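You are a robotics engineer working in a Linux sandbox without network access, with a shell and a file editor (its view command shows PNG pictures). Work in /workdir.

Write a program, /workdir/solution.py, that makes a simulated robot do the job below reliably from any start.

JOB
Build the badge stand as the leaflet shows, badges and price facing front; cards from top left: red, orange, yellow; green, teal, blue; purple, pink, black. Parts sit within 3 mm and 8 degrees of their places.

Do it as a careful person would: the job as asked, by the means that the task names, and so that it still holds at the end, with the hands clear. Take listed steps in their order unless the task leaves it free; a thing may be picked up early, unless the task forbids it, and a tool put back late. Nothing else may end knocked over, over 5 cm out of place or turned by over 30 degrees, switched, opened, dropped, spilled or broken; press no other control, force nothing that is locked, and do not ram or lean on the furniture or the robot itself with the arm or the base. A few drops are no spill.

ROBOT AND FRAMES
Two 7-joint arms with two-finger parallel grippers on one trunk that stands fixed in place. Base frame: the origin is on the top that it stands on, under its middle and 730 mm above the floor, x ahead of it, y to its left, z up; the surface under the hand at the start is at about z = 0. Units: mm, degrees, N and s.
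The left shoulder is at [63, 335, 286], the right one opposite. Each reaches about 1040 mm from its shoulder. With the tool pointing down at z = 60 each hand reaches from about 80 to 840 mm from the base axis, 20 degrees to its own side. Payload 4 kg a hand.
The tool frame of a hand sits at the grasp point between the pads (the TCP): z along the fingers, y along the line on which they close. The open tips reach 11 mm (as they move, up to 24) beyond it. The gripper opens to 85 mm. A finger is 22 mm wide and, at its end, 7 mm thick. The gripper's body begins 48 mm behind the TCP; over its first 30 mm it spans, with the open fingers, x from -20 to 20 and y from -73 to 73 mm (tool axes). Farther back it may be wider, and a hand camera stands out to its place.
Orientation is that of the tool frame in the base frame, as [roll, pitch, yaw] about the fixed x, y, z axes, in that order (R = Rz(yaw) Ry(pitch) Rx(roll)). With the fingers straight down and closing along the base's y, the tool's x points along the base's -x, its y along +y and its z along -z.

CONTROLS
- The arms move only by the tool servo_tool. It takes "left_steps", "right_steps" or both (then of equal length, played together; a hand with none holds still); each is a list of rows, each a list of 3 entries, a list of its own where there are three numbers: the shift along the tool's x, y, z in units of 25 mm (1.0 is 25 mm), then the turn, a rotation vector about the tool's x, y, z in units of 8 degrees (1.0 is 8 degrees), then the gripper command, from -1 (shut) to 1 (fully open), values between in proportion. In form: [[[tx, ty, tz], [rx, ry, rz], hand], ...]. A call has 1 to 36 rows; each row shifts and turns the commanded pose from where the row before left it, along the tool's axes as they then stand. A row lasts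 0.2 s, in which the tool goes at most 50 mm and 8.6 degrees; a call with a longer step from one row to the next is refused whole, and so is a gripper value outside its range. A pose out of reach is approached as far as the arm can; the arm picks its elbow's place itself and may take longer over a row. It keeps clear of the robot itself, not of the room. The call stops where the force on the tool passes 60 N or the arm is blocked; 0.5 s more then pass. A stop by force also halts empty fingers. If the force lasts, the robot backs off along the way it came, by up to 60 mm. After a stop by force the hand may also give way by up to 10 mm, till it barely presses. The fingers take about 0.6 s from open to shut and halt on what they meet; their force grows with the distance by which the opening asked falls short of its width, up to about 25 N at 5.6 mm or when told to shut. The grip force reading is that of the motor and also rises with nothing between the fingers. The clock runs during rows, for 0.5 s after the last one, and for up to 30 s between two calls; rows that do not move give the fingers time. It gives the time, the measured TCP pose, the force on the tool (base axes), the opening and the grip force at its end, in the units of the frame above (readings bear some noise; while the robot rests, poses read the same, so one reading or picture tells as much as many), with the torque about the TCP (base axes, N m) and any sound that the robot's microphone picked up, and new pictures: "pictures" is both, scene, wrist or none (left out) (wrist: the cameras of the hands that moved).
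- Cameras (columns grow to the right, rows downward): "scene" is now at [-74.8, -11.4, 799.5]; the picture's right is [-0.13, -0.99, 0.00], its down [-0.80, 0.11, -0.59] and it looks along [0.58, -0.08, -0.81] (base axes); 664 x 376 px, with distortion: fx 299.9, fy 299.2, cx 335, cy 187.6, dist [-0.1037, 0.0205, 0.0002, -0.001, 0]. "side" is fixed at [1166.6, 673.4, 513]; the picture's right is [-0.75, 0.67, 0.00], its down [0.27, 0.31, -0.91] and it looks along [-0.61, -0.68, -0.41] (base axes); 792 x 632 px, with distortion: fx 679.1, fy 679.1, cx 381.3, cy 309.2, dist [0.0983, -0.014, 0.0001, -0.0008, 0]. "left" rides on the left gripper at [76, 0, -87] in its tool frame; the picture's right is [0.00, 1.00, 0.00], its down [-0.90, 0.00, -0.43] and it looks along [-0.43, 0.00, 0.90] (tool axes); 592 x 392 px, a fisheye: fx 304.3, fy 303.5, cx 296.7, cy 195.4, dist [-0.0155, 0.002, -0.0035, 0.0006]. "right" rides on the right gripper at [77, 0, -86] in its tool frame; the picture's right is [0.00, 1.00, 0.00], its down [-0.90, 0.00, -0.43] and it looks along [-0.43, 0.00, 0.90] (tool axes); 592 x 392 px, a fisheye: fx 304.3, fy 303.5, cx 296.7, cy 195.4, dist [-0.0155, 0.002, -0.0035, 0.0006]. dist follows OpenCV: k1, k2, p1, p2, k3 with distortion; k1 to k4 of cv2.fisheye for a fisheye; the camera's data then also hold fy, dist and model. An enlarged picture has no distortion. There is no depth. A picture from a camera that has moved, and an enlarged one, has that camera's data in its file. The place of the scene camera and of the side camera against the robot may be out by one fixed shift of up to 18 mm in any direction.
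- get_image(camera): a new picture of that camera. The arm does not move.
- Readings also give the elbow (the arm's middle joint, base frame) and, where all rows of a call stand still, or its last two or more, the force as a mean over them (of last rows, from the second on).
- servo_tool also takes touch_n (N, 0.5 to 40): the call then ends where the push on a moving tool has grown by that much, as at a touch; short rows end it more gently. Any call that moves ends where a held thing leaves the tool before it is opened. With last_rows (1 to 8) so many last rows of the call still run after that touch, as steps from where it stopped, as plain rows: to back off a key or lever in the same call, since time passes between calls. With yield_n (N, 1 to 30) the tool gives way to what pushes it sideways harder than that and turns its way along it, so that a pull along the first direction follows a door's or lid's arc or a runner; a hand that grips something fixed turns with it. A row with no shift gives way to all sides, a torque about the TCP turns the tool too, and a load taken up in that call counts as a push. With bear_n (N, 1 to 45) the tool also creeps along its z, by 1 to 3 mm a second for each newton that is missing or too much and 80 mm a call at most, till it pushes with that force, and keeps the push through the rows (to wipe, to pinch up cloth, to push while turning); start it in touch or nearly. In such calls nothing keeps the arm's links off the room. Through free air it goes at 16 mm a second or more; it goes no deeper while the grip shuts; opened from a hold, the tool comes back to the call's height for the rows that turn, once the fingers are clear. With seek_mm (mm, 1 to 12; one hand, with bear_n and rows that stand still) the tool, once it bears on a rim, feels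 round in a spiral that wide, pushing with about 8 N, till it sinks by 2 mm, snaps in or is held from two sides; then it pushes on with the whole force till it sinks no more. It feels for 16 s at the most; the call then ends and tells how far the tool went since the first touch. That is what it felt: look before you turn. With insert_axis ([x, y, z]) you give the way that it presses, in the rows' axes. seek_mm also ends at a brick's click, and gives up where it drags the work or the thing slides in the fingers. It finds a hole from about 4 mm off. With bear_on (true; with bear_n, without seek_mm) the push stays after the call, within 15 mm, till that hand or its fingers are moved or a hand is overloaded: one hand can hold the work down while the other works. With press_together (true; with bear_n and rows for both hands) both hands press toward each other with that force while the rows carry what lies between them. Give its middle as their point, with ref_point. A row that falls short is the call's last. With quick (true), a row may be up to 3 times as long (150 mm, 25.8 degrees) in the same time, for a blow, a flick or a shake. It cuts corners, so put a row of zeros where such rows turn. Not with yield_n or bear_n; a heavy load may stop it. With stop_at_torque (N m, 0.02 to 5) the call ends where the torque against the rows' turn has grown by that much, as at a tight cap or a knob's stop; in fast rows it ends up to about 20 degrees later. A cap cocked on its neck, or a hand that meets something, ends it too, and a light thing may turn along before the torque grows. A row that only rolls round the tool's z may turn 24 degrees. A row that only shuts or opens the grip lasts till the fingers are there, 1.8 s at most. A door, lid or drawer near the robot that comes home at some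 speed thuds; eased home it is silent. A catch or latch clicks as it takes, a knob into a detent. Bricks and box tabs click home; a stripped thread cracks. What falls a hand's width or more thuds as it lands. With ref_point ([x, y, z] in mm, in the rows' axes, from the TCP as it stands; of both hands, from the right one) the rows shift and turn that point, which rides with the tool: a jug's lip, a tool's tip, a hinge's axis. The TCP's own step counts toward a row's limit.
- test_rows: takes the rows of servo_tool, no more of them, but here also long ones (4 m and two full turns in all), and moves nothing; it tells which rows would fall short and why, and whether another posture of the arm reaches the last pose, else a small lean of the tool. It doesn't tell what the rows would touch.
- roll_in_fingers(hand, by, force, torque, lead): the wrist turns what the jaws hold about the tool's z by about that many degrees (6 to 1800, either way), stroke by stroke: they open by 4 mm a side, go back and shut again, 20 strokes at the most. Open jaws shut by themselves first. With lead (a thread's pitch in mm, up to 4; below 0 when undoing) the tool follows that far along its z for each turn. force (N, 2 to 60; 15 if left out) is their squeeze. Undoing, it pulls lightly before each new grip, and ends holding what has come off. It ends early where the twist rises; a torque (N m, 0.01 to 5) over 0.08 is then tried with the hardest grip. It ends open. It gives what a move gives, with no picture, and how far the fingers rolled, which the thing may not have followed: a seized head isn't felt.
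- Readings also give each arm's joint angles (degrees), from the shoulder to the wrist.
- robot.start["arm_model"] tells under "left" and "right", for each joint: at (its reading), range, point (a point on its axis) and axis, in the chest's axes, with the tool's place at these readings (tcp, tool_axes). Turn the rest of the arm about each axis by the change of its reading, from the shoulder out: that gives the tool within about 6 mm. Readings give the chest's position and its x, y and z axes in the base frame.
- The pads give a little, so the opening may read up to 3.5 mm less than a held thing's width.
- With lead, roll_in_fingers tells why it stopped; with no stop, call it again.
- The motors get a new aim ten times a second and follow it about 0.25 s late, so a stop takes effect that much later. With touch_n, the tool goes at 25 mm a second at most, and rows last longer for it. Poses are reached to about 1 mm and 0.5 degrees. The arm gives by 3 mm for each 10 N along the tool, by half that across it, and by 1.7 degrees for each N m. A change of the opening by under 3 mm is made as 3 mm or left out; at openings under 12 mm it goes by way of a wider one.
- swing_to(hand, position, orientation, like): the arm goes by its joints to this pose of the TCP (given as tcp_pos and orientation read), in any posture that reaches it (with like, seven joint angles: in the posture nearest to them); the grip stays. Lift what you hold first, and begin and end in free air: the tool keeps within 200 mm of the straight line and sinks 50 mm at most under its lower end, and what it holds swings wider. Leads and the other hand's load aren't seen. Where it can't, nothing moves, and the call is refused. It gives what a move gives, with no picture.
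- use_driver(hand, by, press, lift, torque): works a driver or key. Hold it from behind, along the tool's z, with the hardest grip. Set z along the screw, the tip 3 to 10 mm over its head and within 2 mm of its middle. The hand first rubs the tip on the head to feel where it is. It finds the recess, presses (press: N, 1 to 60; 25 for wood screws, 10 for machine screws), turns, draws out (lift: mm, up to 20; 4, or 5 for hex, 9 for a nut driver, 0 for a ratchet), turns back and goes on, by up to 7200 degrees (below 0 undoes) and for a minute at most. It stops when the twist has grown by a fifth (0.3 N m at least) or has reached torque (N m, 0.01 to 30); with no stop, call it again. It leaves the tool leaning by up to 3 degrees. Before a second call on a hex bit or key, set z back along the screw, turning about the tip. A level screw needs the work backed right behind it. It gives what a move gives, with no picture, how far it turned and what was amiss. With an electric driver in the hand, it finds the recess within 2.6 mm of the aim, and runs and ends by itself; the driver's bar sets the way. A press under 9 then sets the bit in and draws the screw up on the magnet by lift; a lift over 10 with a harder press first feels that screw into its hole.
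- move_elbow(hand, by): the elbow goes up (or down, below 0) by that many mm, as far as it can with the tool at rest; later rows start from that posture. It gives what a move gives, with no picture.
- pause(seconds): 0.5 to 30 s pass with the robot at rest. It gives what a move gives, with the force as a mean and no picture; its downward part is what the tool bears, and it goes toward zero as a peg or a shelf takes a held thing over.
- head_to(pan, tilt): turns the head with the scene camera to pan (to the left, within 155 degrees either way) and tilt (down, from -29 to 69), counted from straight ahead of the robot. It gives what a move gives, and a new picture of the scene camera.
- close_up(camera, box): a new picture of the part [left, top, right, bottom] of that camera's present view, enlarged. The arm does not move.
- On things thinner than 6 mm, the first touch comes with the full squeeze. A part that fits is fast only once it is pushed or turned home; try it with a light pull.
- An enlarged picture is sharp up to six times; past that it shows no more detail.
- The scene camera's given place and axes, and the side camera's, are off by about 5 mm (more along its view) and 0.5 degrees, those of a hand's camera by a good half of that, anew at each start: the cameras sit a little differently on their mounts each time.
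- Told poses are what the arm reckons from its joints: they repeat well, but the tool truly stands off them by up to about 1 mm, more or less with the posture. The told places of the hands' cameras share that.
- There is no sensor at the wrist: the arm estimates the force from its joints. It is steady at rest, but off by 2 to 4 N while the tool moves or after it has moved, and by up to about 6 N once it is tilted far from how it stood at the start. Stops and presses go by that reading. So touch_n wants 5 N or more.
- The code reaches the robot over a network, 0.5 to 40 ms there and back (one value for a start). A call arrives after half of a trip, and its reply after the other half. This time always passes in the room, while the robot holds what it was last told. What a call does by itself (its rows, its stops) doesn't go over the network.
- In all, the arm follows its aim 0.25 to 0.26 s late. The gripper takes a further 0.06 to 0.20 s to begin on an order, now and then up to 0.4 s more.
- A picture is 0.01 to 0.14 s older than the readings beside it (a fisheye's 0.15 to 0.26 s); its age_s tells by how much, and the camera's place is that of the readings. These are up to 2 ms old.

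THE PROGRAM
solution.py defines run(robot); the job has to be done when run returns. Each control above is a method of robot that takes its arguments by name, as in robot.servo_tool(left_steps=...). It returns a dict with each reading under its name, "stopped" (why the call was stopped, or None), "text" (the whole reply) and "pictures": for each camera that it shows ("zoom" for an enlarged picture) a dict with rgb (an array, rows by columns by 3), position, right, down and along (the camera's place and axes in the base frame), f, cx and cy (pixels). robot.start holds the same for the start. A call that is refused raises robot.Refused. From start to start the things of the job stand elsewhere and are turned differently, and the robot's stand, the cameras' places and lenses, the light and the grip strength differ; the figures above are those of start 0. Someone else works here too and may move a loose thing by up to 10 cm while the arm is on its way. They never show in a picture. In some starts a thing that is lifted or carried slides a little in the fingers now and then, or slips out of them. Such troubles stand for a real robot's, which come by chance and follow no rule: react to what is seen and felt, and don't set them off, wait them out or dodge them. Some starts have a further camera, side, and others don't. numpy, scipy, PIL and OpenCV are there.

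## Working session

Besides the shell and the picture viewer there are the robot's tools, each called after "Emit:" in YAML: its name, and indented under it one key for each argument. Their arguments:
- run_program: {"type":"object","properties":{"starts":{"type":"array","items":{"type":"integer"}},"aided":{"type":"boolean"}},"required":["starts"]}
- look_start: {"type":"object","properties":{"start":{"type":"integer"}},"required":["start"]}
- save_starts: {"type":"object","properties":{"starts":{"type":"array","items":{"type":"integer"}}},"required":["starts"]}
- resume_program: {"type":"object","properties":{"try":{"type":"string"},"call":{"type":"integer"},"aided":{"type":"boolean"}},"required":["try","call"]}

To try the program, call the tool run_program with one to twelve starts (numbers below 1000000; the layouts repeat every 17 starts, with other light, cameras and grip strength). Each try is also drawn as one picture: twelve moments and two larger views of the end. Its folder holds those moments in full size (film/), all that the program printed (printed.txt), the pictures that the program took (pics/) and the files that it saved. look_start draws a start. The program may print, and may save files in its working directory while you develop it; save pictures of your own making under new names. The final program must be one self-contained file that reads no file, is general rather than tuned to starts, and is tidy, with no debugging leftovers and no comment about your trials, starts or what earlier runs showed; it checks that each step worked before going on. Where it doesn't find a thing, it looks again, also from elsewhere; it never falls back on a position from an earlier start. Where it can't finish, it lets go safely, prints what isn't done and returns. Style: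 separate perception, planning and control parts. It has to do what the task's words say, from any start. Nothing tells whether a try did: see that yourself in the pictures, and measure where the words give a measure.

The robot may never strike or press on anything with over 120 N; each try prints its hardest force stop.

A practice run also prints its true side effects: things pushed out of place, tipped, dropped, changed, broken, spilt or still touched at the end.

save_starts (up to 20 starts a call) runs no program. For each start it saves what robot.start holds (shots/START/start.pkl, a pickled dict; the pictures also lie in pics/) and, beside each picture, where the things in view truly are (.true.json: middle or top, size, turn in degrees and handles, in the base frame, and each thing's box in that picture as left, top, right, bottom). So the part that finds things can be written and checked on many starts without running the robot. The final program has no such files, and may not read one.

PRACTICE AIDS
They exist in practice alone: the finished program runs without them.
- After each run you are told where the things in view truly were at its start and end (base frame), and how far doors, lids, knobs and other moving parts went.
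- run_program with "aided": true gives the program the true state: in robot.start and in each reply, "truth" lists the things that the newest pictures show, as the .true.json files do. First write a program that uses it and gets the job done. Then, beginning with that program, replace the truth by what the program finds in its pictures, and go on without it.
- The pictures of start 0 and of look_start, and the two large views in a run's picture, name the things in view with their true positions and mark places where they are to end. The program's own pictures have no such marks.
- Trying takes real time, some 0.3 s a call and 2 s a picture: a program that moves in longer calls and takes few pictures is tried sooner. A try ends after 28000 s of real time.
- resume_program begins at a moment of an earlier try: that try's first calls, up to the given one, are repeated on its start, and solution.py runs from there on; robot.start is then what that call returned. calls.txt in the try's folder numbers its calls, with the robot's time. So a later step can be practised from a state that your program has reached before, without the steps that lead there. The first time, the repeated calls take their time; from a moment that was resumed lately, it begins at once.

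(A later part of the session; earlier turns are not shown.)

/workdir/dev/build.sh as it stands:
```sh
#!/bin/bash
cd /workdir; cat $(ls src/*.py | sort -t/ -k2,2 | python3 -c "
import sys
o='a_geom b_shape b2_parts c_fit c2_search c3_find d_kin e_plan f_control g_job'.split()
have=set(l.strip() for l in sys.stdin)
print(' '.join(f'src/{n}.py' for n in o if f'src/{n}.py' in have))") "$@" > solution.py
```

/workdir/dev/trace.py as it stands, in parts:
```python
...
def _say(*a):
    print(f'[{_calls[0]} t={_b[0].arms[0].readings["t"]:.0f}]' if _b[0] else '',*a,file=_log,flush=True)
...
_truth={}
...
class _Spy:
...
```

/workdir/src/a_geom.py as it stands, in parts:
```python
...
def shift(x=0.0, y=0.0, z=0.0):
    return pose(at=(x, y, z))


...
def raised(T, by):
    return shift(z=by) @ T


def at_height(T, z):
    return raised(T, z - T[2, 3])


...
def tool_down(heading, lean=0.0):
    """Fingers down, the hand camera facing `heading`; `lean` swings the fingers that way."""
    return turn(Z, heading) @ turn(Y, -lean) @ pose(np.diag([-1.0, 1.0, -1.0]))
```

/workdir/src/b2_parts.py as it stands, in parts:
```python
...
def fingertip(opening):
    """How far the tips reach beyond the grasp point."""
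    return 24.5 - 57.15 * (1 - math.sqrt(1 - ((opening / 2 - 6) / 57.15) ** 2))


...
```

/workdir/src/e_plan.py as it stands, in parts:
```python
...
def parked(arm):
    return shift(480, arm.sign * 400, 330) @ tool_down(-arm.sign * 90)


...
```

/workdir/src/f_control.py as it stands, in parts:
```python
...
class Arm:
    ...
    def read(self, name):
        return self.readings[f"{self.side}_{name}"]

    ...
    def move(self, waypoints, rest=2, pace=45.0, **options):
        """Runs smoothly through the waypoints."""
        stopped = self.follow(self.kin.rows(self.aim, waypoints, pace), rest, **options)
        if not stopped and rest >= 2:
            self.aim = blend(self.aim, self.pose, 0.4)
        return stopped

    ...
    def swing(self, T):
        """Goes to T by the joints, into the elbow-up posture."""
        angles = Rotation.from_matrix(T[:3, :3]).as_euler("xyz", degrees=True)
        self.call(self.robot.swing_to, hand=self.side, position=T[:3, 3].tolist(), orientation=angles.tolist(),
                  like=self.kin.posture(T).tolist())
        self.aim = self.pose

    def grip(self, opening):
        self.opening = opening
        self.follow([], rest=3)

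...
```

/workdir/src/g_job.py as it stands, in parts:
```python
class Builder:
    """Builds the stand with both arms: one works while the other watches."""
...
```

```bash
cd /workdir && cat src/g_job.py dev/trace.py dev/x_grip.py dev/refit.py dev/viz.py dev/mont.py dev/t_plan.py
```

```text
class Builder:
    """Builds the stand with both arms: one works while the other watches."""

    def __init__(self, robot):
        readings = dict(robot.start)
        self.arms = [Arm(robot, side, readings) for side in HANDS]
        self.scene = None
        self.seats = []

    def other(self, arm):
        return self.arms[arm is self.arms[0]]

    def picture(self, arm, points=None):
        return arm.picture([body for each in self.arms for body in each.bodies()], points)

    # ---- getting about ----

    def travel(self, arm, *goals, rest=3):
        """Takes the arm to the first of the goals that it has a clear way to, and returns that goal."""
        obstacles = self.scene.bodies(*(each.load for each in self.arms)) if self.scene else []
        for goal in goals:
            moves = passage(arm, self.other(arm), goal, obstacles)
            if moves is not None:
                for mover, path in moves:
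                    if path and (mover.move(path, rest) or gap(mover.pose, path[-1])[0] > 8):
                        raise Trouble(f"the {mover.side} arm did not arrive")
                return goal
        raise Trouble(f"the {arm.side} arm finds no clear way")

    # ---- looking round ----

    def sweep(self, stations):
        pictures = []
        for arm in self.arms:
            for x, y, z, heading in stations:
                self.travel(arm, arm.kin.eased(shift(x, arm.sign * y, z) @ tool_down(arm.sign * heading)))
                pictures.append(self.picture(arm))
            self.travel(arm, parked(arm), rest=0)
        return pictures

    def survey(self):
        """Finds the base and all the parts, looking again from elsewhere for what is lacking."""
        for arm in self.arms:
            arm.move([at_height(arm.aim, max(arm.aim[2, 3], 340))], 0)
            arm.swing(parked(arm))
        pictures = []
        for stations in SWEEPS:
            pictures += self.sweep(stations)
            self.scene = self.scene or self.set_scene(pictures)
            for _ in range(3 if self.scene else 0):
                self.scene.search(pictures)
                complete = not self.scene.lacking()
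                self.inspect_sheets()
                if not self.scene.lacking():
                    self.scene.name_cards()
                    return
                if not complete:
                    break
        raise Trouble("not all parts are to be seen")

    def set_scene(self, pictures):
        """Finds the base and calibrates the hand cameras on it."""
        mounts = [arm.mount for arm in self.arms]
        base = find_base(pictures, mounts)
        if base is None:
            return None
        close = []
        for arm in self.arms:
            for heading, dip in ((-90, 70), (180, 85), (90, 80)):
                T = look_pose(base.pose[:3, 3], 290, arm.sign * heading, dip)
                if arm.kin.reaches(T):
                    self.travel(arm, T)
                    close.append(self.picture(arm, apply(base.pose, BASE.shape.corners * 1.15)))
            self.travel(arm, parked(arm), rest=0)
        calibrate(base, pictures + close, mounts)
        self.seats = leaflet_steps(base)
        return Scene(base, pictures)

    def inspect_sheets(self):
        """Looks at the faces of the cards and the slate, and gives up those that can't be made out."""
        for sheet in self.scene.of(CARD, SLATE):
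            for swing in (0, 25, -25, 180):
                unread = [part for part in self.scene.of(CARD, SLATE) if part.tint is None]
                if sheet not in unread:
                    break
                toward = sheet.pose[:3, 1] * np.sign(-sheet.pose[0, 1])
                near = [part for part in unread if gap(part.pose, sheet.pose)[0] < (120 if swing == 0 else 1)]
                points = np.vstack([part.corners() for part in near])
                target = (points.min(0) + points.max(0)) / 2
                heading = math.degrees(math.atan2(toward[1], toward[0])) + swing
                arm = self.arms[int(target[1] < 0)]
                poses = list(viewpoints(arm, target, self.scene.bodies(), [], heading + vec(0, 15, -15, 180),
                                        (52, 62), (280, 220)))
                if poses:
                    self.travel(arm, *poses)
                    picture = self.picture(arm, points)
                    for part in near:
                        self.scene.inspect(part, picture)
            if sheet in self.scene.parts and sheet.tint is None:
                self.scene.parts.remove(sheet)

    # ---- one part ----

    def fit_in(self, seat):
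        taken = [each.part for each in self.seats]
        parts = [part for part in self.scene.of(seat.kind)
                 if part not in taken and (seat.kind is not CARD or part.name == seat.name)]
        twin = next((each for each in self.seats if each.kind is seat.kind and each is not seat and not each.part), None)
        grip = choose_part(self.arms, parts, seat, twin, self.scene)
        if grip is None:
            raise Trouble(f"no grip for the {seat.name}")
        worker, observer, part = grip.arm, self.other(grip.arm), grip.part
        part.pose = part.pose @ turn(Z, grip.pick_turn)
        seat.turn = grip.place_turn
        work = [grip.at(seat.goal(h)) for h in (LOW_HOVER, 70)] + [grip.at(raised(part.pose, 60))]
        posts = lookouts(observer, worker, work, seat, part, self.scene.bodies(part))[:6] + [parked(observer)]
        observer.opening = 85.0
        lookout = self.travel(observer, *posts)
        self.pick(grip)
        self.travel(worker, seat.goal(HIGH_HOVER) @ inv(worker.hold))
        if max(gap(observer.aim, lookout)) > 5:
            self.travel(observer, *posts)
        for attempt in range(8):
            self.line_up(worker, seat)
            if self.press_home(worker, seat, attempt):
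                break
            worker.move([raised(worker.pose, LOW_HOVER + 3 - seat.error(part, 0)[2])], 3, pace=4)
        else:
            raise Trouble(f"the {seat.name} does not go in")
        self.release(worker, grip.opening)
        part.pose = seat.goal()
        self.measure(worker, seat, part, seat.kind.play)
        part.pose = part.pose @ turn(Z, -seat.turn)
        seat.part, seat.turn = part, 0

    def pick(self, grip):
        arm, part = grip.arm, grip.part
        clear = part.kind.height - grip.tool[2, 3] + fingertip(grip.width) + 10
        arm.opening = grip.opening
        self.travel(arm, arm.kin.eased(raised(grip.at(levelled(part.pose)), clear + (20 if part.kind.holder else 55))))
        picture = self.picture(arm, part.corners() if part.kind.holder else None)
        spread = (1.5, 1.5, 0.8, 1.5, 0.1, 1) if part.kind.holder else (2, 2, 0.8, 0.3, 0.2, 1)
        fit = Fit([picture], [part], {part: spread}, self.scene.bodies())
        if fit.support(part) < 0.3:
            raise Trouble(f"the {part.name} is not where it was")
        at = grip.at(levelled(part.pose))
        over = arm.kin.eased(raised(at, clear), 4)
        if arm.move([over], 0, pace=15) or arm.move([raised(at, min(clear, LIFT)), at], 1, pace=5, touch_n=8):
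            raise Trouble(f"the fingers met something at the {part.name}")
        arm.grip(0)
        if not grip.width - 3.5 < arm.read("gripper_width") < grip.width + 2 or arm.read("gripper_width") < 0.6:
            raise Trouble(f"the {part.name} is not between the fingers")
        hold = inv(arm.pose) @ levelled(part.pose)
        arm.load, arm.hold = part, squared(hold, inv(grip.tool))
        if arm.move([raised(arm.aim, LIFT)], 0, pace=5):
            raise Trouble(f"the {part.name} does not come up")

    def measure(self, worker, seat, part, spread):
        """Measures the part against what carries it, with both hand cameras."""
        own, second = (self.picture(arm, seat.scope(part)) for arm in (worker, self.other(worker)))
        free = {part: spread, second.stance: STANCE_DOUBT, **{each: each.kind.play for each in seat.carriers()}}
        return Fit([own, second], [part, *seat.carriers()], free, self.scene.bodies(), starts=40)

    def line_up(self, arm, seat):
        """Brings the held part right over its seat."""
        part = arm.load
        for attempt in range(4):
            sure = 0.4 if attempt else 1.0
            self.measure(arm, seat, part, doubt_in_hand(arm.hold, sure * np.array(HOLD_DOUBT)))
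            arm.hold = inv(arm.pose) @ part.pose
            miss = apply(inv(seat.goal(0)) @ part.pose, seat.kind.foot) - seat.kind.foot
            if attempt and np.abs(miss[:, :2]).max() < 1.0 and np.ptp(miss[:, 2]) < 1.5:
                return
            arm.creep(seat.goal(LOW_HOVER) @ inv(arm.hold))

    def press_home(self, arm, seat, attempt):
        """Lowers the part into its seat, on later attempts feeling about for the mouth; tells whether it is home."""
        part, back, depth = arm.load, inv(arm.hold), seat.kind.depth
        entry = [seat.goal(h) for h in (2.4, 1.2, 0, -1, -2, -3)]
        if attempt:
            entry[2:5] = [seat.goal(0.6 - 0.16 * i) @ turn(Z, 68.75 * i + 40 * attempt) @ shift(y=1.2 * (i % 2))
                          @ turn(Z, -68.75 * i - 40 * attempt) for i in range(21)]
        arm.follow([T @ back for T in entry], 2, touch_n=8 if attempt else 6)
        if seat.error(part, 0)[2] > -1.8:
            return False
        for touch in (6, 10):
            heights = np.arange(-depth - 0.2, seat.error(part, 0)[2] - 0.5, 1.5)[::-1]
            arm.follow([seat.goal(h) @ back for h in heights], 2, touch_n=touch)
            if seat.error(part)[2] < 1.2:
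                return True
        return seat.error(part)[2] < 4

    def release(self, arm, opening):
        arm.move([raised(arm.pose, 1.0)], 1)
        part, arm.load = arm.load, None
        arm.grip(opening)
        clear = part.corners()[:, 2].max() - arm.pose[2, 3] + fingertip(opening) + 12
        arm.move([raised(arm.aim, min(clear, LIFT)), arm.kin.eased(raised(arm.aim, clear), 6)], 3, pace=10)


SWEEPS = (((520, 290, 250, -90), (640, 110, 250, -90), (690, 230, 250, 180), (530, 210, 250, 180)),
          ((420, 330, 270, -45), (650, 380, 230, -135), (420, 100, 330, -90), (720, 60, 200, 135)))


def run(robot):
    builder = Builder(robot)
    try:
        builder.survey()
        for seat in builder.seats:
            builder.fit_in(seat)
    except Trouble as trouble:
        print(trouble)


import time as _time, pickle as _pickle, traceback as _tb
np.set_printoptions(suppress=True,precision=2,linewidth=250)
_log=open('trace.txt','w');_n=[0];_calls=[0];_b=[None]
def _say(*a):
    print(f'[{_calls[0]} t={_b[0].arms[0].readings["t"]:.0f}]' if _b[0] else '',*a,file=_log,flush=True)
def _overlay(pic,fit):
    im=np.clip((pic.rgb[...,::-1]/255.)**.8*255,0,255).astype(np.uint8).copy()
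    for p in fit.sets:
        if p.picture is not pic: continue
        for a,c,mt in zip(*pic_ends(p),p.match):
            m=(a+c)/2;a=m+(a-m)*.4;c=m+(c-m)*.4
            cv2.line(im,tuple(int(v) for v in a*16),tuple(int(v) for v in c*16),(255,0,255) if mt>.3 else (255,255,0),1,cv2.LINE_AA,4)
    return np.pad(im,((0,592-im.shape[0]),(0,0),(0,0)))
def pic_ends(p): return p.ends
_F=Fit.__init__
def _finit(self,pictures,bodies,free,others=(),starts=24):
    quiet=type(self) is not Fit or len(pictures)>3
    if not quiet:
        before={b:b.pose.copy() for b in free}
        st=dict(pics=[dict(data=p.data,stance=p.stance.pose.copy(),mount=p.mount.pose.copy(),screens=[(s.shape.boxes,s.pose) for s in p.screens]) for p in pictures],
                bodies=[(getattr(b,'kind',b).name,b.pose.copy(),free.get(b)) for b in bodies],stances=[free.get(p.stance) for p in pictures],
                others=[(getattr(b,'kind',b).name,b.pose.copy(),b.shape.boxes) for b in others if b not in bodies])
    _F(self,pictures,bodies,free,others,starts)
    if quiet: return
    _n[0]+=1
    _pickle.dump(st,open(f'f{_n[0]:03d}.pkl','wb'))
    cv2.imwrite(f'f{_n[0]:03d}.jpg',np.hstack([_overlay(p,self) for p in pictures]),[1,88])
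    _say(f'  fit{_n[0]}',' | '.join(f'{b.name[:6]} s={self.support(b):.2f}/{self.shown(b)} x={self.support(b,X):.2f}'+(f' d={untwist(inv(before[b])@b.pose)}' if b in before and i==0 else '') for i,b in enumerate(bodies)),
         *[f'st={untwist(inv(before[p.stance])@p.stance.pose)[:3]}' for p in pictures if p.stance in before])
Fit.__init__=_finit
_P=Picture.__init__
def _pinit(self,data,mount=None,screens=()):
    _P(self,data,mount,screens);self.data=data
    if _b[0]: _calls[0]+=1
Picture.__init__=_pinit
_C=Arm.call
def _call(self,action,**k):
    r=_C(self,action,**k);_calls[0]+=1
    if r or 'touch_n' in k or 'bear_n' in k: _say('  call',self.side,'stop:',r and r[:60],'pos',self.pose[:3,3],'F',np.array(self.read('ft_force')),'w',self.read('gripper_width'))
    t=self.readings.get('text','')
    for l in t.splitlines():
        if any(w in l.lower() for w in('sound','heard','thud','click','short','microphone')): _say('  text:',l[:200])
    return r
Arm.call=_call
def _wrap(cls,name,post=None,pre=None):
    f=getattr(cls,name)
    def w(self,*a,**k):
        if pre: pre(self,*a,**k)
        try: r=f(self,*a,**k)
        except Trouble as e:
            _say('TROUBLE in',name,type(e).__name__,e);raise
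        if post: post(self,r,*a,**k)
        return r
    setattr(cls,name,w)
_wrap(Builder,'__init__',lambda s,r,*a:_b.__setitem__(0,s))
_wrap(Builder,'survey',lambda s,r:_say('SURVEY',[untwist(a.mount.pose) for a in s.arms],s.scene.base.pose[:3,3],' '.join(f'{p.name}({p.pose[0,3]:.0f},{p.pose[1,3]:.0f},{p.pose[2,3]:.0f},{yaw_of(p.pose):.0f})' for p in s.scene.parts)))
_wrap(Builder,'fit_in',pre=lambda s,seat:_say('SEAT',seat.name),post=lambda s,r,seat:_say('DONE',seat.name,seat.error(seat.part) if seat.part else None,_true_near(seat.part) if seat.part else ''))
_wrap(Builder,'pick',pre=lambda s,g:_say(' pick',g.arm.side,g.part.pose[:3,3],'x',round(g.tool[0,3]),'lean',round(180-tilt_of(g.tool)),'open',g.opening),
      post=lambda s,r,g:_say('  held w',g.arm.read('gripper_width'),'f',g.arm.read('finger_force'),'J',np.array(g.arm.read('joint angles')).round(0)))
_wrap(Builder,'measure',lambda s,r,w,seat,part,*a,**k:_say('   err',seat.error(part,0),'doubt %.2f'%r.doubt(part,seat.kind.foot),'track',untwist(inv(w.aim)@w.pose)))
_wrap(Builder,'press_home',lambda s,r,a,seat,n:_say('  pressed',n,r,seat.error(a.load,0) if a.load else None,'F',np.array(a.read('ft_force'))))
_wrap(Builder,'travel')
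_truth={}
def _dump_search(s,pics):
    _pickle.dump(dict(base=s.base.pose,pics=[dict(data=p.data,stance=p.stance.pose.copy(),mount=p.mount.pose.copy(),screens=[(x.shape.boxes,x.pose) for x in p.screens]) for p in pics]),open('search.pkl','wb'))
_wrap(Scene,'search',lambda s,r,pics:_say('SEARCH lacking',s.lacking(),len(pics)),_dump_search)
_wrap(Scene,'inspect',lambda s,r,p,pic:_say('   inspect',p.name,p.pose[:2,3],round(yaw_of(p.pose)),p.tint,'' if p in s.parts else 'MISTAKEN'))
class _Spy:
    def __init__(s,r): s.r=r;s.start=r.start;s.Refused=r.Refused
    def __getattr__(s,n):
        f=getattr(s.r,n)
        def g(**k):
            out=f(**k);_truth['now']=out.get('truth') or _truth.get('now');return out
        return g
def _true_near(p):
    c=p.corners().mean(0);ts=_truth.get('now') or []
    if isinstance(ts,dict): ts=[t for v in ts.values() for t in (v['things'] if isinstance(v,dict) else v)]
    ts=[t for t in ts if 'centre' in t]
    if not ts: return ''
    t=min(ts,key=lambda t:np.linalg.norm(c-t['centre']));return f"TRUE {t['name']} {t['centre']} yaw {t['yaw']} tilt {t['tilt']} z {t.get('foot_top_z')}"
_run=run
def run(robot):
    t=_time.time()
    try: _run(_Spy(robot))
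    except Exception: _say(_tb.format_exc());print(_tb.format_exc()[-600:])
    _say('END real',round(_time.time()-t),'cpu',round(_time.process_time()))

def run(robot):
    spy=_Spy(robot);b=Builder(spy);arm=b.arms[0]
    def things():
        t=_truth['now']
        return t
    _truth['now']=robot.start['truth']
    cards=[t for t in things() if 'card' in t['name']]
    seen={};[seen.setdefault(t['name'],t) for t in cards];cards=list(seen.values())
    for a in b.arms:
        a.move([at_height(a.aim,max(a.aim[2,3],340))],0);a.swing(parked(a))
    lost=set();n=0
    for rnd in range(5):
      for i,c in enumerate(cards):
        if c['name'] in lost or n>=26: continue
        n+=1;deep=(i+rnd)%2
        x,y,_=c['centre']
        at=shift(x-(0.6 if deep else 2.2),y,9+(35 if deep else 58.5)+24.4)@tool_down(90)
        arm.opening=20 if deep else 16.5
        arm.move([at_height(arm.aim,max(160,arm.aim[2,3])),at_height(at,160)],0)
        arm.move([at],1,pace=8,touch_n=10)
        arm.grip(0);w=arm.read('gripper_width');home=arm.pose;t0=arm.readings['t']
        s=arm.move([raised(arm.aim,LIFT)],0,pace=5)
        far=shift(0,0,150)@at
        s=s or arm.move([at_height(at,260),shift(x-60,y-160,260)@tool_down(90),at_height(at,260),raised(home,45)],3)
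        spy.get_image(camera='left')
        now=[t for t in things() if t['name']==c['name']]
        dz=now[0]['centre'][2]-44-(arm.pose[2,3]-home[2,3]) if now else None
        _say('PICK',n,c['name'][:6],'deep' if deep else 'shallow','w',w,arm.read('gripper_width'),'dz',dz and round(dz,1),now and (now[0]['centre'],now[0]['tilt']),'STOP %s at %s after %.1f'%(s[:20],arm.pose[:3,3]-home[:3,3],arm.readings['t']-t0) if s else '')
        if s or dz is None:
            arm.grip(30)
            if not now or now[0]['tilt']>10 or abs(now[0]['centre'][2]-44)>2: lost.add(c['name'])
            continue
        low=raised(home,-dz if abs(dz)>1.5 else 0)
        arm.move([raised(low,14)],1,pace=10)
        arm.follow([raised(low,11-.2*k)@turn(Z,68.75*k)@shift(y=1.2*(k%2))@turn(Z,-68.75*k) for k in range(17)]+[raised(low,h) for h in (6,4,2,.5)],1,touch_n=9)
        if arm.pose[2,3]-low[2,3]>4: lost.add(c['name']);_say('putback failed')
        arm.grip(20)
    print('done')
import pickle,sys,numpy as np
sys.path.insert(0,'/workdir/dev');from viz import *
g=load(*'a_geom b_shape b2_parts c_fit c2_search c3_find d_kin e_plan f_control g_job'.split());globals().update(g)
np.set_printoptions(suppress=True,precision=2,linewidth=200)
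KINDS={k.name:k for k in (*KIT,BASE,LEAFLET)}
def boxed(name,boxes,at):
    s=Shape();s.boxes=boxes;return Body(name,s,at)
def reload(f):
    st=pickle.load(open(f,'rb'));pics=[];free={}
    for p,sp in zip(st['pics'],st['stances']):
        q=Picture(p['data'],Body('m',None,p['mount']),[boxed('screen',b,T) for b,T in p['screens']]);q.stance.pose=p['stance'];pics.append(q)
        if sp is not None: free[q.stance]=sp
    bodies=[]
    for n,T,sp in st['bodies']:
        b=Part(KINDS[n],T);bodies.append(b)
        if sp is not None: free[b]=sp
    others=[boxed(n,b,T) for n,T,b in st['others']]
    return pics,bodies,free,others
import cv2,numpy as np,sys
sys.path.insert(0,'/workdir/dev');from mont import mont
def load(*names):
    g={}
    exec(''.join(open(f'/workdir/src/{n}.py').read() for n in names),g);return g
def overlay(g,pic,bodies,others=(),label='',up=1):
    im=np.clip(pic.rgb[...,::-1],0,255).astype(np.uint8).copy()
    if up>1: im=cv2.resize(im,None,fx=up,fy=up,interpolation=cv2.INTER_CUBIC)
    for b in bodies:
        p=g['Probes'](pic,b,list(bodies)+list(others))
        for a,c in zip(*p.ends):
            m=(a+c)/2;a=m+(a-m)*.5;c=m+(c-m)*.5
            cv2.line(im,tuple(int(v) for v in ((a+.5)*up-.5)*16),tuple(int(v) for v in ((c+.5)*up-.5)*16),(255,0,255),1,cv2.LINE_AA,4)
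    cv2.putText(im,label,(5,22),0,.7,(0,255,255),2)
    return im
import sys,cv2,numpy as np
def mont(files,cols,out='/tmp/m.png',gamma=0.7,scale=1.0):
    ims=[cv2.imread(f) if isinstance(f,str) else f for f in files]
    h=max(i.shape[0] for i in ims);w=max(i.shape[1] for i in ims)
    ims=[np.pad(i,((0,h-i.shape[0]),(0,w-i.shape[1]),(0,0))) for i in ims]
    while len(ims)%cols: ims.append(np.zeros_like(ims[0]))
    m=np.vstack([np.hstack(ims[i:i+cols]) for i in range(0,len(ims),cols)])
    m=((m/255.)**gamma*255).astype(np.uint8)
    if scale!=1: m=cv2.resize(m,None,fx=scale,fy=scale,interpolation=cv2.INTER_AREA)
    cv2.imwrite(out,m)
if __name__=='__main__': mont(sys.argv[2:],int(sys.argv[1]))
import pickle,sys,time,json,numpy as np,glob
sys.path.insert(0,'dev');from viz import *
g=load(*'a_geom b_shape b2_parts c_fit c2_search c3_find d_kin e_plan f_control g_job'.split());globals().update(g)
np.set_printoptions(suppress=True,precision=1,linewidth=200)
# check the covariance carry
H=inv(shift(3,2,60)@tool_down(20,10));sp=vec(0,0,0,0,2,0);C=doubt_in_hand(H,sp);0 and print(np.sqrt(np.diag(C)),untwist(inv(H)@shift(z=12)@twist(sp)@shift(z=-12)@H),C[0,4],C[1,3])
class R: pass
def world(st):
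    r=R();r.start=pickle.load(open(f'shots/{st}/start.pkl','rb'));b=Builder(r)
    things={}
    for f in glob.glob(f'shots/{st}/pics/*.true.json'):
        for t in json.load(open(f))['things']: things[(t['name'],tuple(t['centre']))]=t
    dx=[t for t in things.values() if 'cheek' in t['name']][0]['centre'][0]-725
    S=Scene.__new__(Scene);S.base=Part(BASE,upright(569+dx,15,29,0));S.parts=[];S.fixtures=[Part(LEAFLET,upright(385+min(dx,0)*.7,-100,3,88)@turn(X,-29))]
    for t in things.values():
        n=t['name'];k=CHEEK if 'cheek' in n else RAIL if 'plain' in n else DRILLED if 'drill' in n else POST if 'dowel' in n else HEADER if 'header' in n else SLATE if 'slate' in n else CARD if 'card' in n else None
        if k is None: continue
        p=Part(k,upright(t['centre'][0]-3*(k is CARD),t['centre'][1],t['foot_top_z'][0],-90 if k is CHEEK else t['yaw']))
        if k is CARD:p.name=n.replace(' badge','')
        S.parts.append(p)
    for n,x,y in(('pink',563,320),('black',613,320),('red',563,220),('orange',663,220),('green',613,220),('teal',513,220),('purple',463,220),('yellow',463,320),('blue',513,320)):
        if not any(p.name==n+' card' for p in S.parts): p=Part(CARD,upright(x-3+dx,y,9,90));p.name=n+' card';S.parts.append(p)
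    b.scene=S;b.seats=leaflet_steps(S.base);return b
if __name__=='__main__':
  for st in map(int,sys.argv[1:]):
    b=world(st);S=b.scene;print('start',st,S.lacking())
    def put(a,T,w=85):
        a.aim=T;a.readings[a.side+'_tcp_pos']=T[:3,3];a.readings[a.side+'_orientation']=Rotation.from_matrix(T[:3,:3]).as_euler('xyz',degrees=True);a.readings[a.side+'_elbow']=a.kin.elbow(T);a.readings[a.side+'_gripper_width']=w
    for a in b.arms:
        put(a,parked(a))
        def mv(path,rest=0,a=a,**k):
            if path: put(a,path[-1],a.width if a.load else a.opening);a.tops=max(T[2,3] for T in path)
        a.move=mv
    for seat in b.seats:
        t=time.time();taken=[e.part for e in b.seats]
        parts=[p for p in S.of(seat.kind) if p not in taken and (seat.kind is not CARD or p.name==seat.name)]
        twin=next((e for e in b.seats if e.kind is seat.kind and e is not seat and not e.part),None);gr=choose_part(b.arms,parts,seat,twin,S);t1=time.time()-t
        if gr is None: print(seat.name,'NO GRIP');seat.part=parts[0];parts[0].pose=seat.goal();continue
        w,o,part=gr.arm,b.other(gr.arm),gr.part;part.pose=part.pose@turn(Z,gr.pick_turn);seat.turn=gr.place_turn
        work=[gr.at(seat.goal(h)) for h in (LOW_HOVER,70)]+[gr.at(raised(part.pose,60))]
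        posts=lookouts(o,w,work,seat,part,S.bodies(part))[:6]+[parked(o)];t2=time.time()-t;o.opening=85;msg=''
        try:
            lo=b.travel(o,*posts)
            w.opening=gr.opening;clear=part.kind.height-gr.tool[2,3]+fingertip(gr.width)+10
            b.travel(w,w.kin.eased(raised(gr.at(levelled(part.pose)),clear+20)))
            put(w,raised(gr.at(levelled(part.pose)),LIFT),gr.width);w.load=part;w.hold=inv(gr.tool)
            b.travel(w,gr.at(seat.goal(HIGH_HOVER)));msg=f'top {w.tops:.0f}'
            if lo is not None and max(gap(o.aim,lo))>5: msg+=' observer was sent aside';b.travel(o,lo)
        except Trouble as e: msg=str(e)
        w.load=None;put(w,w.kin.eased(raised(gr.at(seat.goal()),clear)),gr.opening)
        P=gr.at(seat.goal());hd=lambda T:round(math.degrees(math.atan2(-T[1,0],-T[0,0])))
        print(f'{seat.name:12s}{w.side:6s}from{part.pose[:2,3]} x={gr.tool[0,3]:.0f} lean={180-tilt_of(gr.tool):.0f} open={gr.opening} hd={hd(P)} | look',None if lo is None else ((lo@CAMERA_MOUNT)[:3,3]-seat.goal()[:3,3],hd(lo),round(180-tilt_of(lo))),msg,f'{t1:.1f} {t2:.1f} {time.time()-t:.1f}')
        part.pose=seat.goal()@turn(Z,-seat.turn)@turn(X,4*(seat.kind is CARD));seat.turn=0;seat.part=part
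```

```bash
cd /workdir && ls runs runs/011* | head -60; ls runs/011*/film | head -20; ls start0/pics
```

```text
runs:
002_start0
003_start0
004_start0
005_start0
006_start0
007_start13
007_start14
007_start15
007_start7
008_start0
009_start0
009_start1
009_start15
009_start4
010_start0
010_start1
010_start13
010_start14
010_start15
010_start2
010_start3
010_start4
010_start5
010_start7
011_start0
011_start10
011_start11
011_start12
011_start4
011_start6
011_start8
011_start9

runs/011_start0:
calls.txt
film
film.png
pics
printed.txt
solution.py
trace.txt

runs/011_start10:
calls.txt
film
film.png
pics
printed.txt
solution.py
trace.txt

runs/011_start11:
calls.txt
film
film.png
pics
printed.txt
solution.py
trace.txt
runs/011_start0/film:
00_0s.png
01_31s.png
02_58s.png
03_87s.png
04_117s.png
05_149s.png
06_179s.png
07_237s.png
08_297s.png
09_372s.png
10_469s.png
11_570s.png

runs/011_start10/film:
00_0s.png
01_29s.png
02_57s.png
03_86s.png
04_116s.png
000_left.json
000_left.png
000_right.json
000_right.png
000_scene.json
000_scene.png
000_side.json
000_side.png
```

View /workdir/start0/pics/000_side.png

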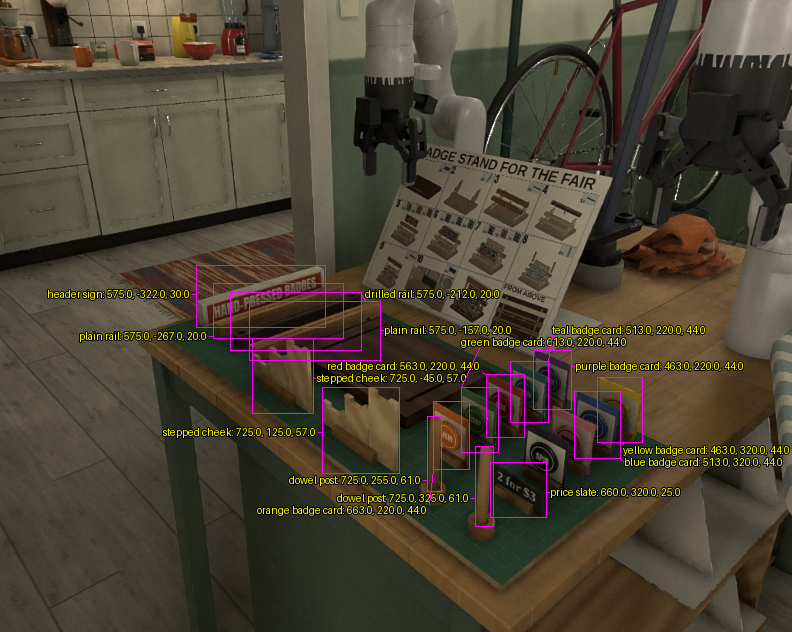

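```bash
cd /workdir && cat > dev/x_edge.py <<'E'
def run(robot):
    spy=_Spy(robot);b=Builder(spy);arm=b.arms[0]
    _truth['now']=robot.start['truth']
    things=lambda:_truth['now']
    seen={};[seen.setdefault(t['name'],t) for t in things() if 'card' in t['name']];cards=list(seen.values())
    for a in b.arms:
        a.move([at_height(a.aim,max(a.aim[2,3],340))],0);a.swing(parked(a))
    for c,close in zip(cards,(56.5,56,55.6,55.2,54.6,53.5,0)):
        x,y,_=c['centre']
        at=shift(x-2.2,y,9+60+fingertip(56))@tool_down(180)
        arm.opening=66
        arm.move([at_height(arm.aim,max(160,arm.aim[2,3])),at_height(at,160)],0)
        s0=arm.move([at],1,pace=8,touch_n=10)
        w0=arm.read('gripper_width')
        arm.grip(close);arm.grip(close);w=arm.read('gripper_width');f=arm.read('finger_force');home=arm.aim
        s=arm.move([raised(arm.aim,6)],3,pace=5)
        spy.get_image(camera='left')
        now=[t for t in things() if t['name']==c['name']]
        _say(c['name'],'asked',close,'w',w0,w,arm.read('gripper_width'),'f',f,arm.read('finger_force'),now and (now[0]['centre'],now[0]['tilt']),s0,s)
        arm.move([raised(home,1)],1,pace=3);arm.grip(66)
    arm.move([at_height(arm.aim,200)],0)
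E
dev/build.sh dev/trace.py dev/x_edge.py; grep -h "fit" runs/010_start{7,15}/trace.txt | cut -c1-190 | sed -n '25,75p'
```

```text
[107 t=252]   fit25 plain  s=0.86/213 x=0.76 d=[ 0.12  0.07 -0.2   0.05  0.04  0.02] | cheek s=0.82/78 x=0.77 | cheek s=0.76/79 x=0.68 st=[-0.1   0.1  -0.79]
[114 t=260]   fit26 plain  s=0.89/283 x=0.72 d=[ 0.26  0.13  0.23  0.38 -0.04  0.14] | cheek s=0.84/82 x=0.80 | cheek s=0.82/78 x=0.77 st=[-0.02  0.03 -0.5 ]
[117 t=271]   fit27 plain  s=0.80/142 x=0.72 d=[-0.68  0.42  1.1  -0.01  0.05 -0.07]
[124 t=284]   fit28 plain  s=0.73/216 x=0.78 d=[ 1.59  0.84 -1.33  0.3   0.09  0.08] | cheek s=0.71/68 x=0.75 | cheek s=0.66/48 x=0.67 st=[ 0.01 -0.27 -0.2 ]
[127 t=286]   fit29 plain  s=0.75/217 x=0.78 d=[ 0.17  0.27  0.1   0.02  0.   -0.08] | cheek s=0.73/66 x=0.77 | cheek s=0.67/51 x=0.66 st=[-0.24 -0.25 -0.2 ]
[134 t=294]   fit30 plain  s=0.81/292 x=0.79 d=[ 0.02 -0.39  0.21  0.6  -0.06  0.1 ] | cheek s=0.72/86 x=0.76 | cheek s=0.69/67 x=0.62 st=[-0.08 -0.09 -0.24]
[136 t=301]   fit31 drille s=0.83/154 x=0.80 d=[ 0.19  0.28 -0.02 -0.    0.01  0.  ]
[143 t=313]   fit32 drille s=0.73/223 x=0.76 d=[ 0.61  0.81 -0.    0.2  -0.02  0.09] | cheek s=0.67/62 x=0.74 | cheek s=0.67/41 x=0.70 st=[-0.28 -0.59 -0.39]
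[146 t=315]   fit33 drille s=0.71/212 x=0.76 d=[-0.07 -0.06  0.19  0.12  0.04  0.02] | cheek s=0.65/55 x=0.72 | cheek s=0.66/45 x=0.67 st=[-0.09 -0.36 -0.58]
[153 t=323]   fit34 drille s=0.77/304 x=0.78 d=[ 0.73 -0.28 -0.35  0.42  0.03 -0.05] | cheek s=0.70/52 x=0.72 | cheek s=0.68/61 x=0.63 st=[-0.17 -0.6  -0.51]
[156 t=334]   fit35 red ca s=0.85/44 x=0.88 d=[ 0.39 -0.15  0.01  1.4  -0.02 -0.32]
[163 t=344]   fit36 red ca s=0.85/59 x=0.86 d=[ 0.21  0.06 -0.36 -0.12 -0.03  0.03] | drille s=0.73/227 x=0.73 st=[ 0.22 -0.25 -1.04]
[166 t=346]   fit37 red ca s=0.82/68 x=0.84 d=[-0.08  0.43 -0.3   0.09  0.08  0.02] | drille s=0.73/214 x=0.70 st=[ 0.43 -0.36 -1.06]
[173 t=355]   fit38 red ca s=0.75/70 x=0.80 d=[0.13 0.22 0.36 4.5  0.03 0.05] | drille s=0.68/221 x=0.64 st=[ 0.25 -0.33 -1.34]
[175 t=359]   fit39 orange s=0.82/44 x=0.83 d=[-0.26  0.87 -0.36  1.89 -0.02 -0.11]
[182 t=370]   fit40 orange s=0.88/59 x=0.87 d=[ 0.63  0.26 -1.14 -0.    0.02  0.1 ] | drille s=0.71/186 x=0.77 st=[ 0.03 -0.42 -0.57]
[185 t=372]   fit41 orange s=0.85/58 x=0.84 d=[-0.06 -0.06  0.03  0.01  0.04 -0.01] | drille s=0.71/188 x=0.75 st=[ 0.07 -0.48 -0.52]
[192 t=380]   fit42 orange s=0.75/72 x=0.83 d=[ 0.53  0.71  0.37  5.62 -0.07  0.14] | drille s=0.67/192 x=0.74 st=[ 0.34 -0.36 -0.46]
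[196 t=398]   fit43 yellow s=0.86/44 x=0.87 d=[-0.37  0.64  0.14  1.88 -0.    0.15]
[203 t=409]   fit44 yellow s=0.82/66 x=0.82 d=[ 0.77  0.44 -0.45 -0.01 -0.17  0.12] | drille s=0.72/124 x=0.84 st=[ 0.31 -0.37 -0.47]
[206 t=411]   fit45 yellow s=0.85/65 x=0.86 d=[-0.11  0.06 -0.08 -0.03  0.02  0.  ] | drille s=0.72/125 x=0.82 st=[ 0.29 -0.36 -0.52]
[213 t=419]   fit46 yellow s=0.77/63 x=0.86 d=[-0.12  0.55  0.06  5.7  -0.1   0.3 ] | drille s=0.67/136 x=0.85 st=[ 0.23 -0.37 -0.59]
[216 t=426]   fit47 green  s=0.78/44 x=0.75 d=[-0.03  0.52 -0.11  1.41 -0.02  0.11]
[223 t=435]   fit48 green  s=0.84/64 x=0.84 d=[ 0.06 -0.23 -0.4  -0.2  -0.21 -0.13] | plain  s=0.82/83 x=0.67 st=[-0.12 -0.21 -0.47]
[226 t=437]   fit49 green  s=0.77/54 x=0.79 d=[-0.07  0.24 -0.24 -0.05 -0.03 -0.07] | plain  s=0.78/78 x=0.66 st=[-0.1  -0.51 -0.35]
[233 t=446]   fit50 green  s=0.83/63 x=0.83 d=[-0.19  0.63  0.07  3.52 -0.05 -0.24] | plain  s=0.79/106 x=0.67 st=[ 0.07 -0.23  0.02]
[235 t=451]   fit51 teal c s=0.76/44 x=0.74 d=[ 0.2  -0.1  -0.16  1.33 -0.03 -0.29]
[242 t=461]   fit52 teal c s=0.78/31 x=0.80 d=[ 0.26 -0.18  0.19 -0.46 -0.2   0.21] | plain  s=0.82/39 x=0.00 st=[-0.15 -0.15  0.02]
[245 t=463]   fit53 teal c s=0.70/25 x=0.69 d=[ 0.2   0.31  0.08  0.08 -0.15 -0.04] | plain  s=0.80/37 x=0.63 st=[-0.   -0.22  0.01]
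[252 t=472]   fit54 teal c s=0.84/39 x=0.83 d=[ 0.02 -0.01  0.24  3.63  0.01  0.01] | plain  s=0.83/71 x=0.00 st=[-0.1  -0.15  0.04]
[254 t=476]   fit55 blue c s=0.83/44 x=0.86 d=[ 0.51  1.43 -0.08  2.92 -0.01  0.44]
[261 t=487]   fit56 blue c s=0.82/29 x=0.89 d=[-0.26  0.68  0.69  0.14 -0.27  0.03] | plain  s=0.91/33 x=0.00 st=[ 0.03 -0.08  0.02]
[264 t=489]   fit57 blue c s=0.84/21 x=0.87 d=[-0.32 -0.4  -0.33 -0.08 -0.07  0.09] | plain  s=0.84/40 x=0.00 st=[-0.03 -0.03 -0.02]
[271 t=497]   fit58 blue c s=0.85/39 x=0.91 d=[-0.55 -0.27 -0.06  3.53 -0.02 -0.04] | plain  s=0.82/45 x=0.72 st=[-0.01 -0.28  0.04]
[273 t=502]   fit59 purple s=0.78/44 x=0.81 d=[ 0.66  0.29  0.34  2.38 -0.01  0.22]
[280 t=513]   fit60 purple s=0.84/43 x=0.85 d=[ 0.09  0.15 -0.16 -0.05 -0.01 -0.4 ] | plain  s=0.82/85 x=0.57 st=[-0.01 -0.4  -0.66]
[283 t=514]   fit61 purple s=0.82/52 x=0.84 d=[-0.18 -0.3   0.15 -0.11  0.04  0.01] | plain  s=0.82/75 x=0.59 st=[-0.07 -0.38 -0.65]
[290 t=523]   fit62 purple s=0.82/55 x=0.86 d=[-0.02  0.79  0.08  4.29  0.03 -0.06] | plain  s=0.81/97 x=0.58 st=[ 0.1  -0.49 -0.16]
[292 t=528]   fit63 pink c s=0.80/44 x=0.79 d=[0.39 0.85 0.15 2.66 0.   0.68]
[299 t=539]   fit64 pink c s=0.89/28 x=0.90 d=[-0.39  0.33 -0.46  0.08 -0.05  0.05] | plain  s=0.91/45 x=0.64 st=[-0.16 -0.23 -0.01]
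[302 t=541]   fit65 pink c s=0.85/23 x=0.86 d=[-0.06  0.08  0.23  0.02  0.03  0.02] | plain  s=0.88/43 x=0.66 st=[-0.17 -0.27  0.01]
[309 t=550]   fit66 pink c s=0.60/38 x=0.46 d=[-0.18 -0.02 -0.06 -0.63 -0.02  0.02] | plain  s=0.86/56 x=0.66 st=[ 0.01 -0.14 -0.03]
[312 t=558]   fit67 black  s=0.82/45 x=0.85 d=[ 0.42  0.72 -0.02  2.3  -0.02 -0.25]
[319 t=568]   fit68 black  s=0.74/36 x=0.68 d=[-0.45  0.26  0.75  0.18 -0.15  0.  ] | plain  s=0.79/102 x=0.86 st=[ 0.05 -0.06 -0.17]
[322 t=570]   fit69 black  s=0.57/39 x=0.45 d=[ 0.92 -0.17 -1.5  -0.1  -0.45  0.02] | plain  s=0.81/90 x=0.86 st=[-0.07  0.27 -0.34]
[329 t=578]   fit70 black  s=0.71/65 x=0.66 d=[-0.28  0.22 -0.69  3.95 -0.13  0.21] | plain  s=0.86/83 x=0.84 st=[ 0.1   0.04 -0.05]
[332 t=587]   fit71 dowel s=0.78/38 x=0.81 d=[-0.38  0.23  0.06 -0.2  -0.01  0.  ]
[339 t=599]   fit72 dowel s=0.81/67 x=0.79 d=[ 0.35 -0.3  -0.82  0.07  0.2  -0.  ] | drille s=0.55/167 x=0.64 st=[-0.44 -0.5  -0.31]
[342 t=601]   fit73 dowel s=0.83/67 x=0.81 d=[-0.26  0.14  0.1   0.02  0.07  0.  ] | drille s=0.57/137 x=0.56 st=[-0.59 -0.37 -0.23]
[349 t=610]   fit74 dowel s=0.65/80 x=0.72 d=[-0.08 -0.13 -1.09 -0.05 -1.56  0.  ] | drille s=0.59/109 x=0.50 st=[-0.38 -0.04 -0.44]
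[353 t=623]   fit75 dowel s=0.71/38 x=0.74 d=[-0.93  0.88  0.1  -0.21 -0.01  0.  ]
```

Emit:
run_program:
  starts: [1]
  aided: true

```text
start 1: the program ran to its end; ended at 118 s after 61 calls; force stops 0; side effects: none; picture: runs/012_start1/film.png
truly, at the start (base frame, mm): stepped cheek middle [725.0, -45.0, 57.0], turned 90.0 degrees; stepped cheek middle [725.0, 125.0, 57.0], turned 90.0 degrees; plain rail middle [575.0, -157.0, 20.0], turned 180.0 degrees; plain rail middle [575.0, -267.0, 20.0], turned 180.0 degrees; drilled rail middle [575.0, -212.0, 20.0], turned 180.0 degrees; dowel post middle [725.0, 255.0, 61.0], turned 90.0 degrees; dowel post middle [725.0, 325.0, 61.0], turned 90.0 degrees; header sign middle [575.0, -322.0, 30.0], turned 180.0 degrees; price slate middle [660.0, 320.0, 25.0], turned 90.0 degrees; red badge card middle [563.0, 220.0, 44.0], turned 90.0 degrees; orange badge card middle [663.0, 220.0, 44.0], turned 90.0 degrees; yellow badge card middle [463.0, 320.0, 44.0], turned 90.0 degrees; green badge card middle [613.0, 220.0, 44.0], turned 90.0 degrees; teal badge card middle [513.0, 220.0, 44.0], turned 90.0 degrees; blue badge card middle [513.0, 320.0, 44.0], turned 90.0 degrees; purple badge card middle [463.0, 220.0, 44.0], turned 90.0 degrees
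truly, at the end (base frame, mm): stepped cheek middle [725.0, -45.0, 57.0], turned 90.0 degrees; stepped cheek middle [725.0, 125.0, 57.0], turned 90.0 degrees; plain rail middle [575.0, -157.0, 20.0], turned -180.0 degrees; plain rail middle [575.0, -267.0, 20.0], turned -180.0 degrees; drilled rail middle [575.0, -212.0, 20.0], turned -180.0 degrees; dowel post middle [725.0, 255.0, 61.0], turned 90.0 degrees; dowel post middle [725.0, 325.0, 61.0], turned 90.0 degrees; header sign middle [575.0, -322.0, 30.0], turned -180.0 degrees; price slate middle [660.0, 320.0, 25.0], turned 90.0 degrees; red badge card middle [564.0, 220.0, 44.0], turned 90.0 degrees; orange badge card middle [664.0, 220.0, 44.0], turned 90.0 degrees; yellow badge card middle [464.0, 320.0, 44.0], turned 90.0 degrees; green badge card middle [614.0, 220.0, 44.0], turned 90.0 degrees; teal badge card middle [514.0, 220.0, 44.0], turned 90.0 degrees; blue badge card middle [514.0, 320.0, 44.0], turned 90.0 degrees; purple badge card middle [464.0, 220.0, 44.0], turned 90.0 degrees
```

```bash
cd /workdir && cut -c1-220 runs/012_start1/trace.txt | grep -v "call left"; tail -3 runs/012_start1/calls.txt | cut -c1-300
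```

```text
[9 t=38] red badge card asked 56.5 w 66.4 56.4 56.4 f 0.1 0.0 ([564.0, 220.0, 44.0], 4) None None
[16 t=50] orange badge card asked 56 w 66.4 56.4 56.4 f 0.0 0.0 ([664.0, 220.0, 44.0], 4) None None
[23 t=63] yellow badge card asked 55.6 w 66.4 56.4 56.4 f 0.0 0.1 ([464.0, 320.0, 44.0], 4) None None
[30 t=76] green badge card asked 55.2 w 66.4 56.0 56.0 f 1.6 2.0 ([614.0, 220.0, 50.0], 2) None None
[37 t=88] teal badge card asked 54.6 w 65.6 56.0 56.0 f 3.6 2.7 ([513.0, 220.0, 50.0], 2) None None
[44 t=102] blue badge card asked 53.5 w 66.0 56.0 56.0 f 17.7 17.8 ([514.0, 320.0, 50.0], 2) None None
[51 t=114] purple badge card asked 0 w 66.0 56.0 56.0 f 37.8 37.7 ([464.0, 220.0, 50.0], 3) None None
59 115.2 s servo_tool
60 116.6 s servo_tool
61 118.1 s servo_tool
```

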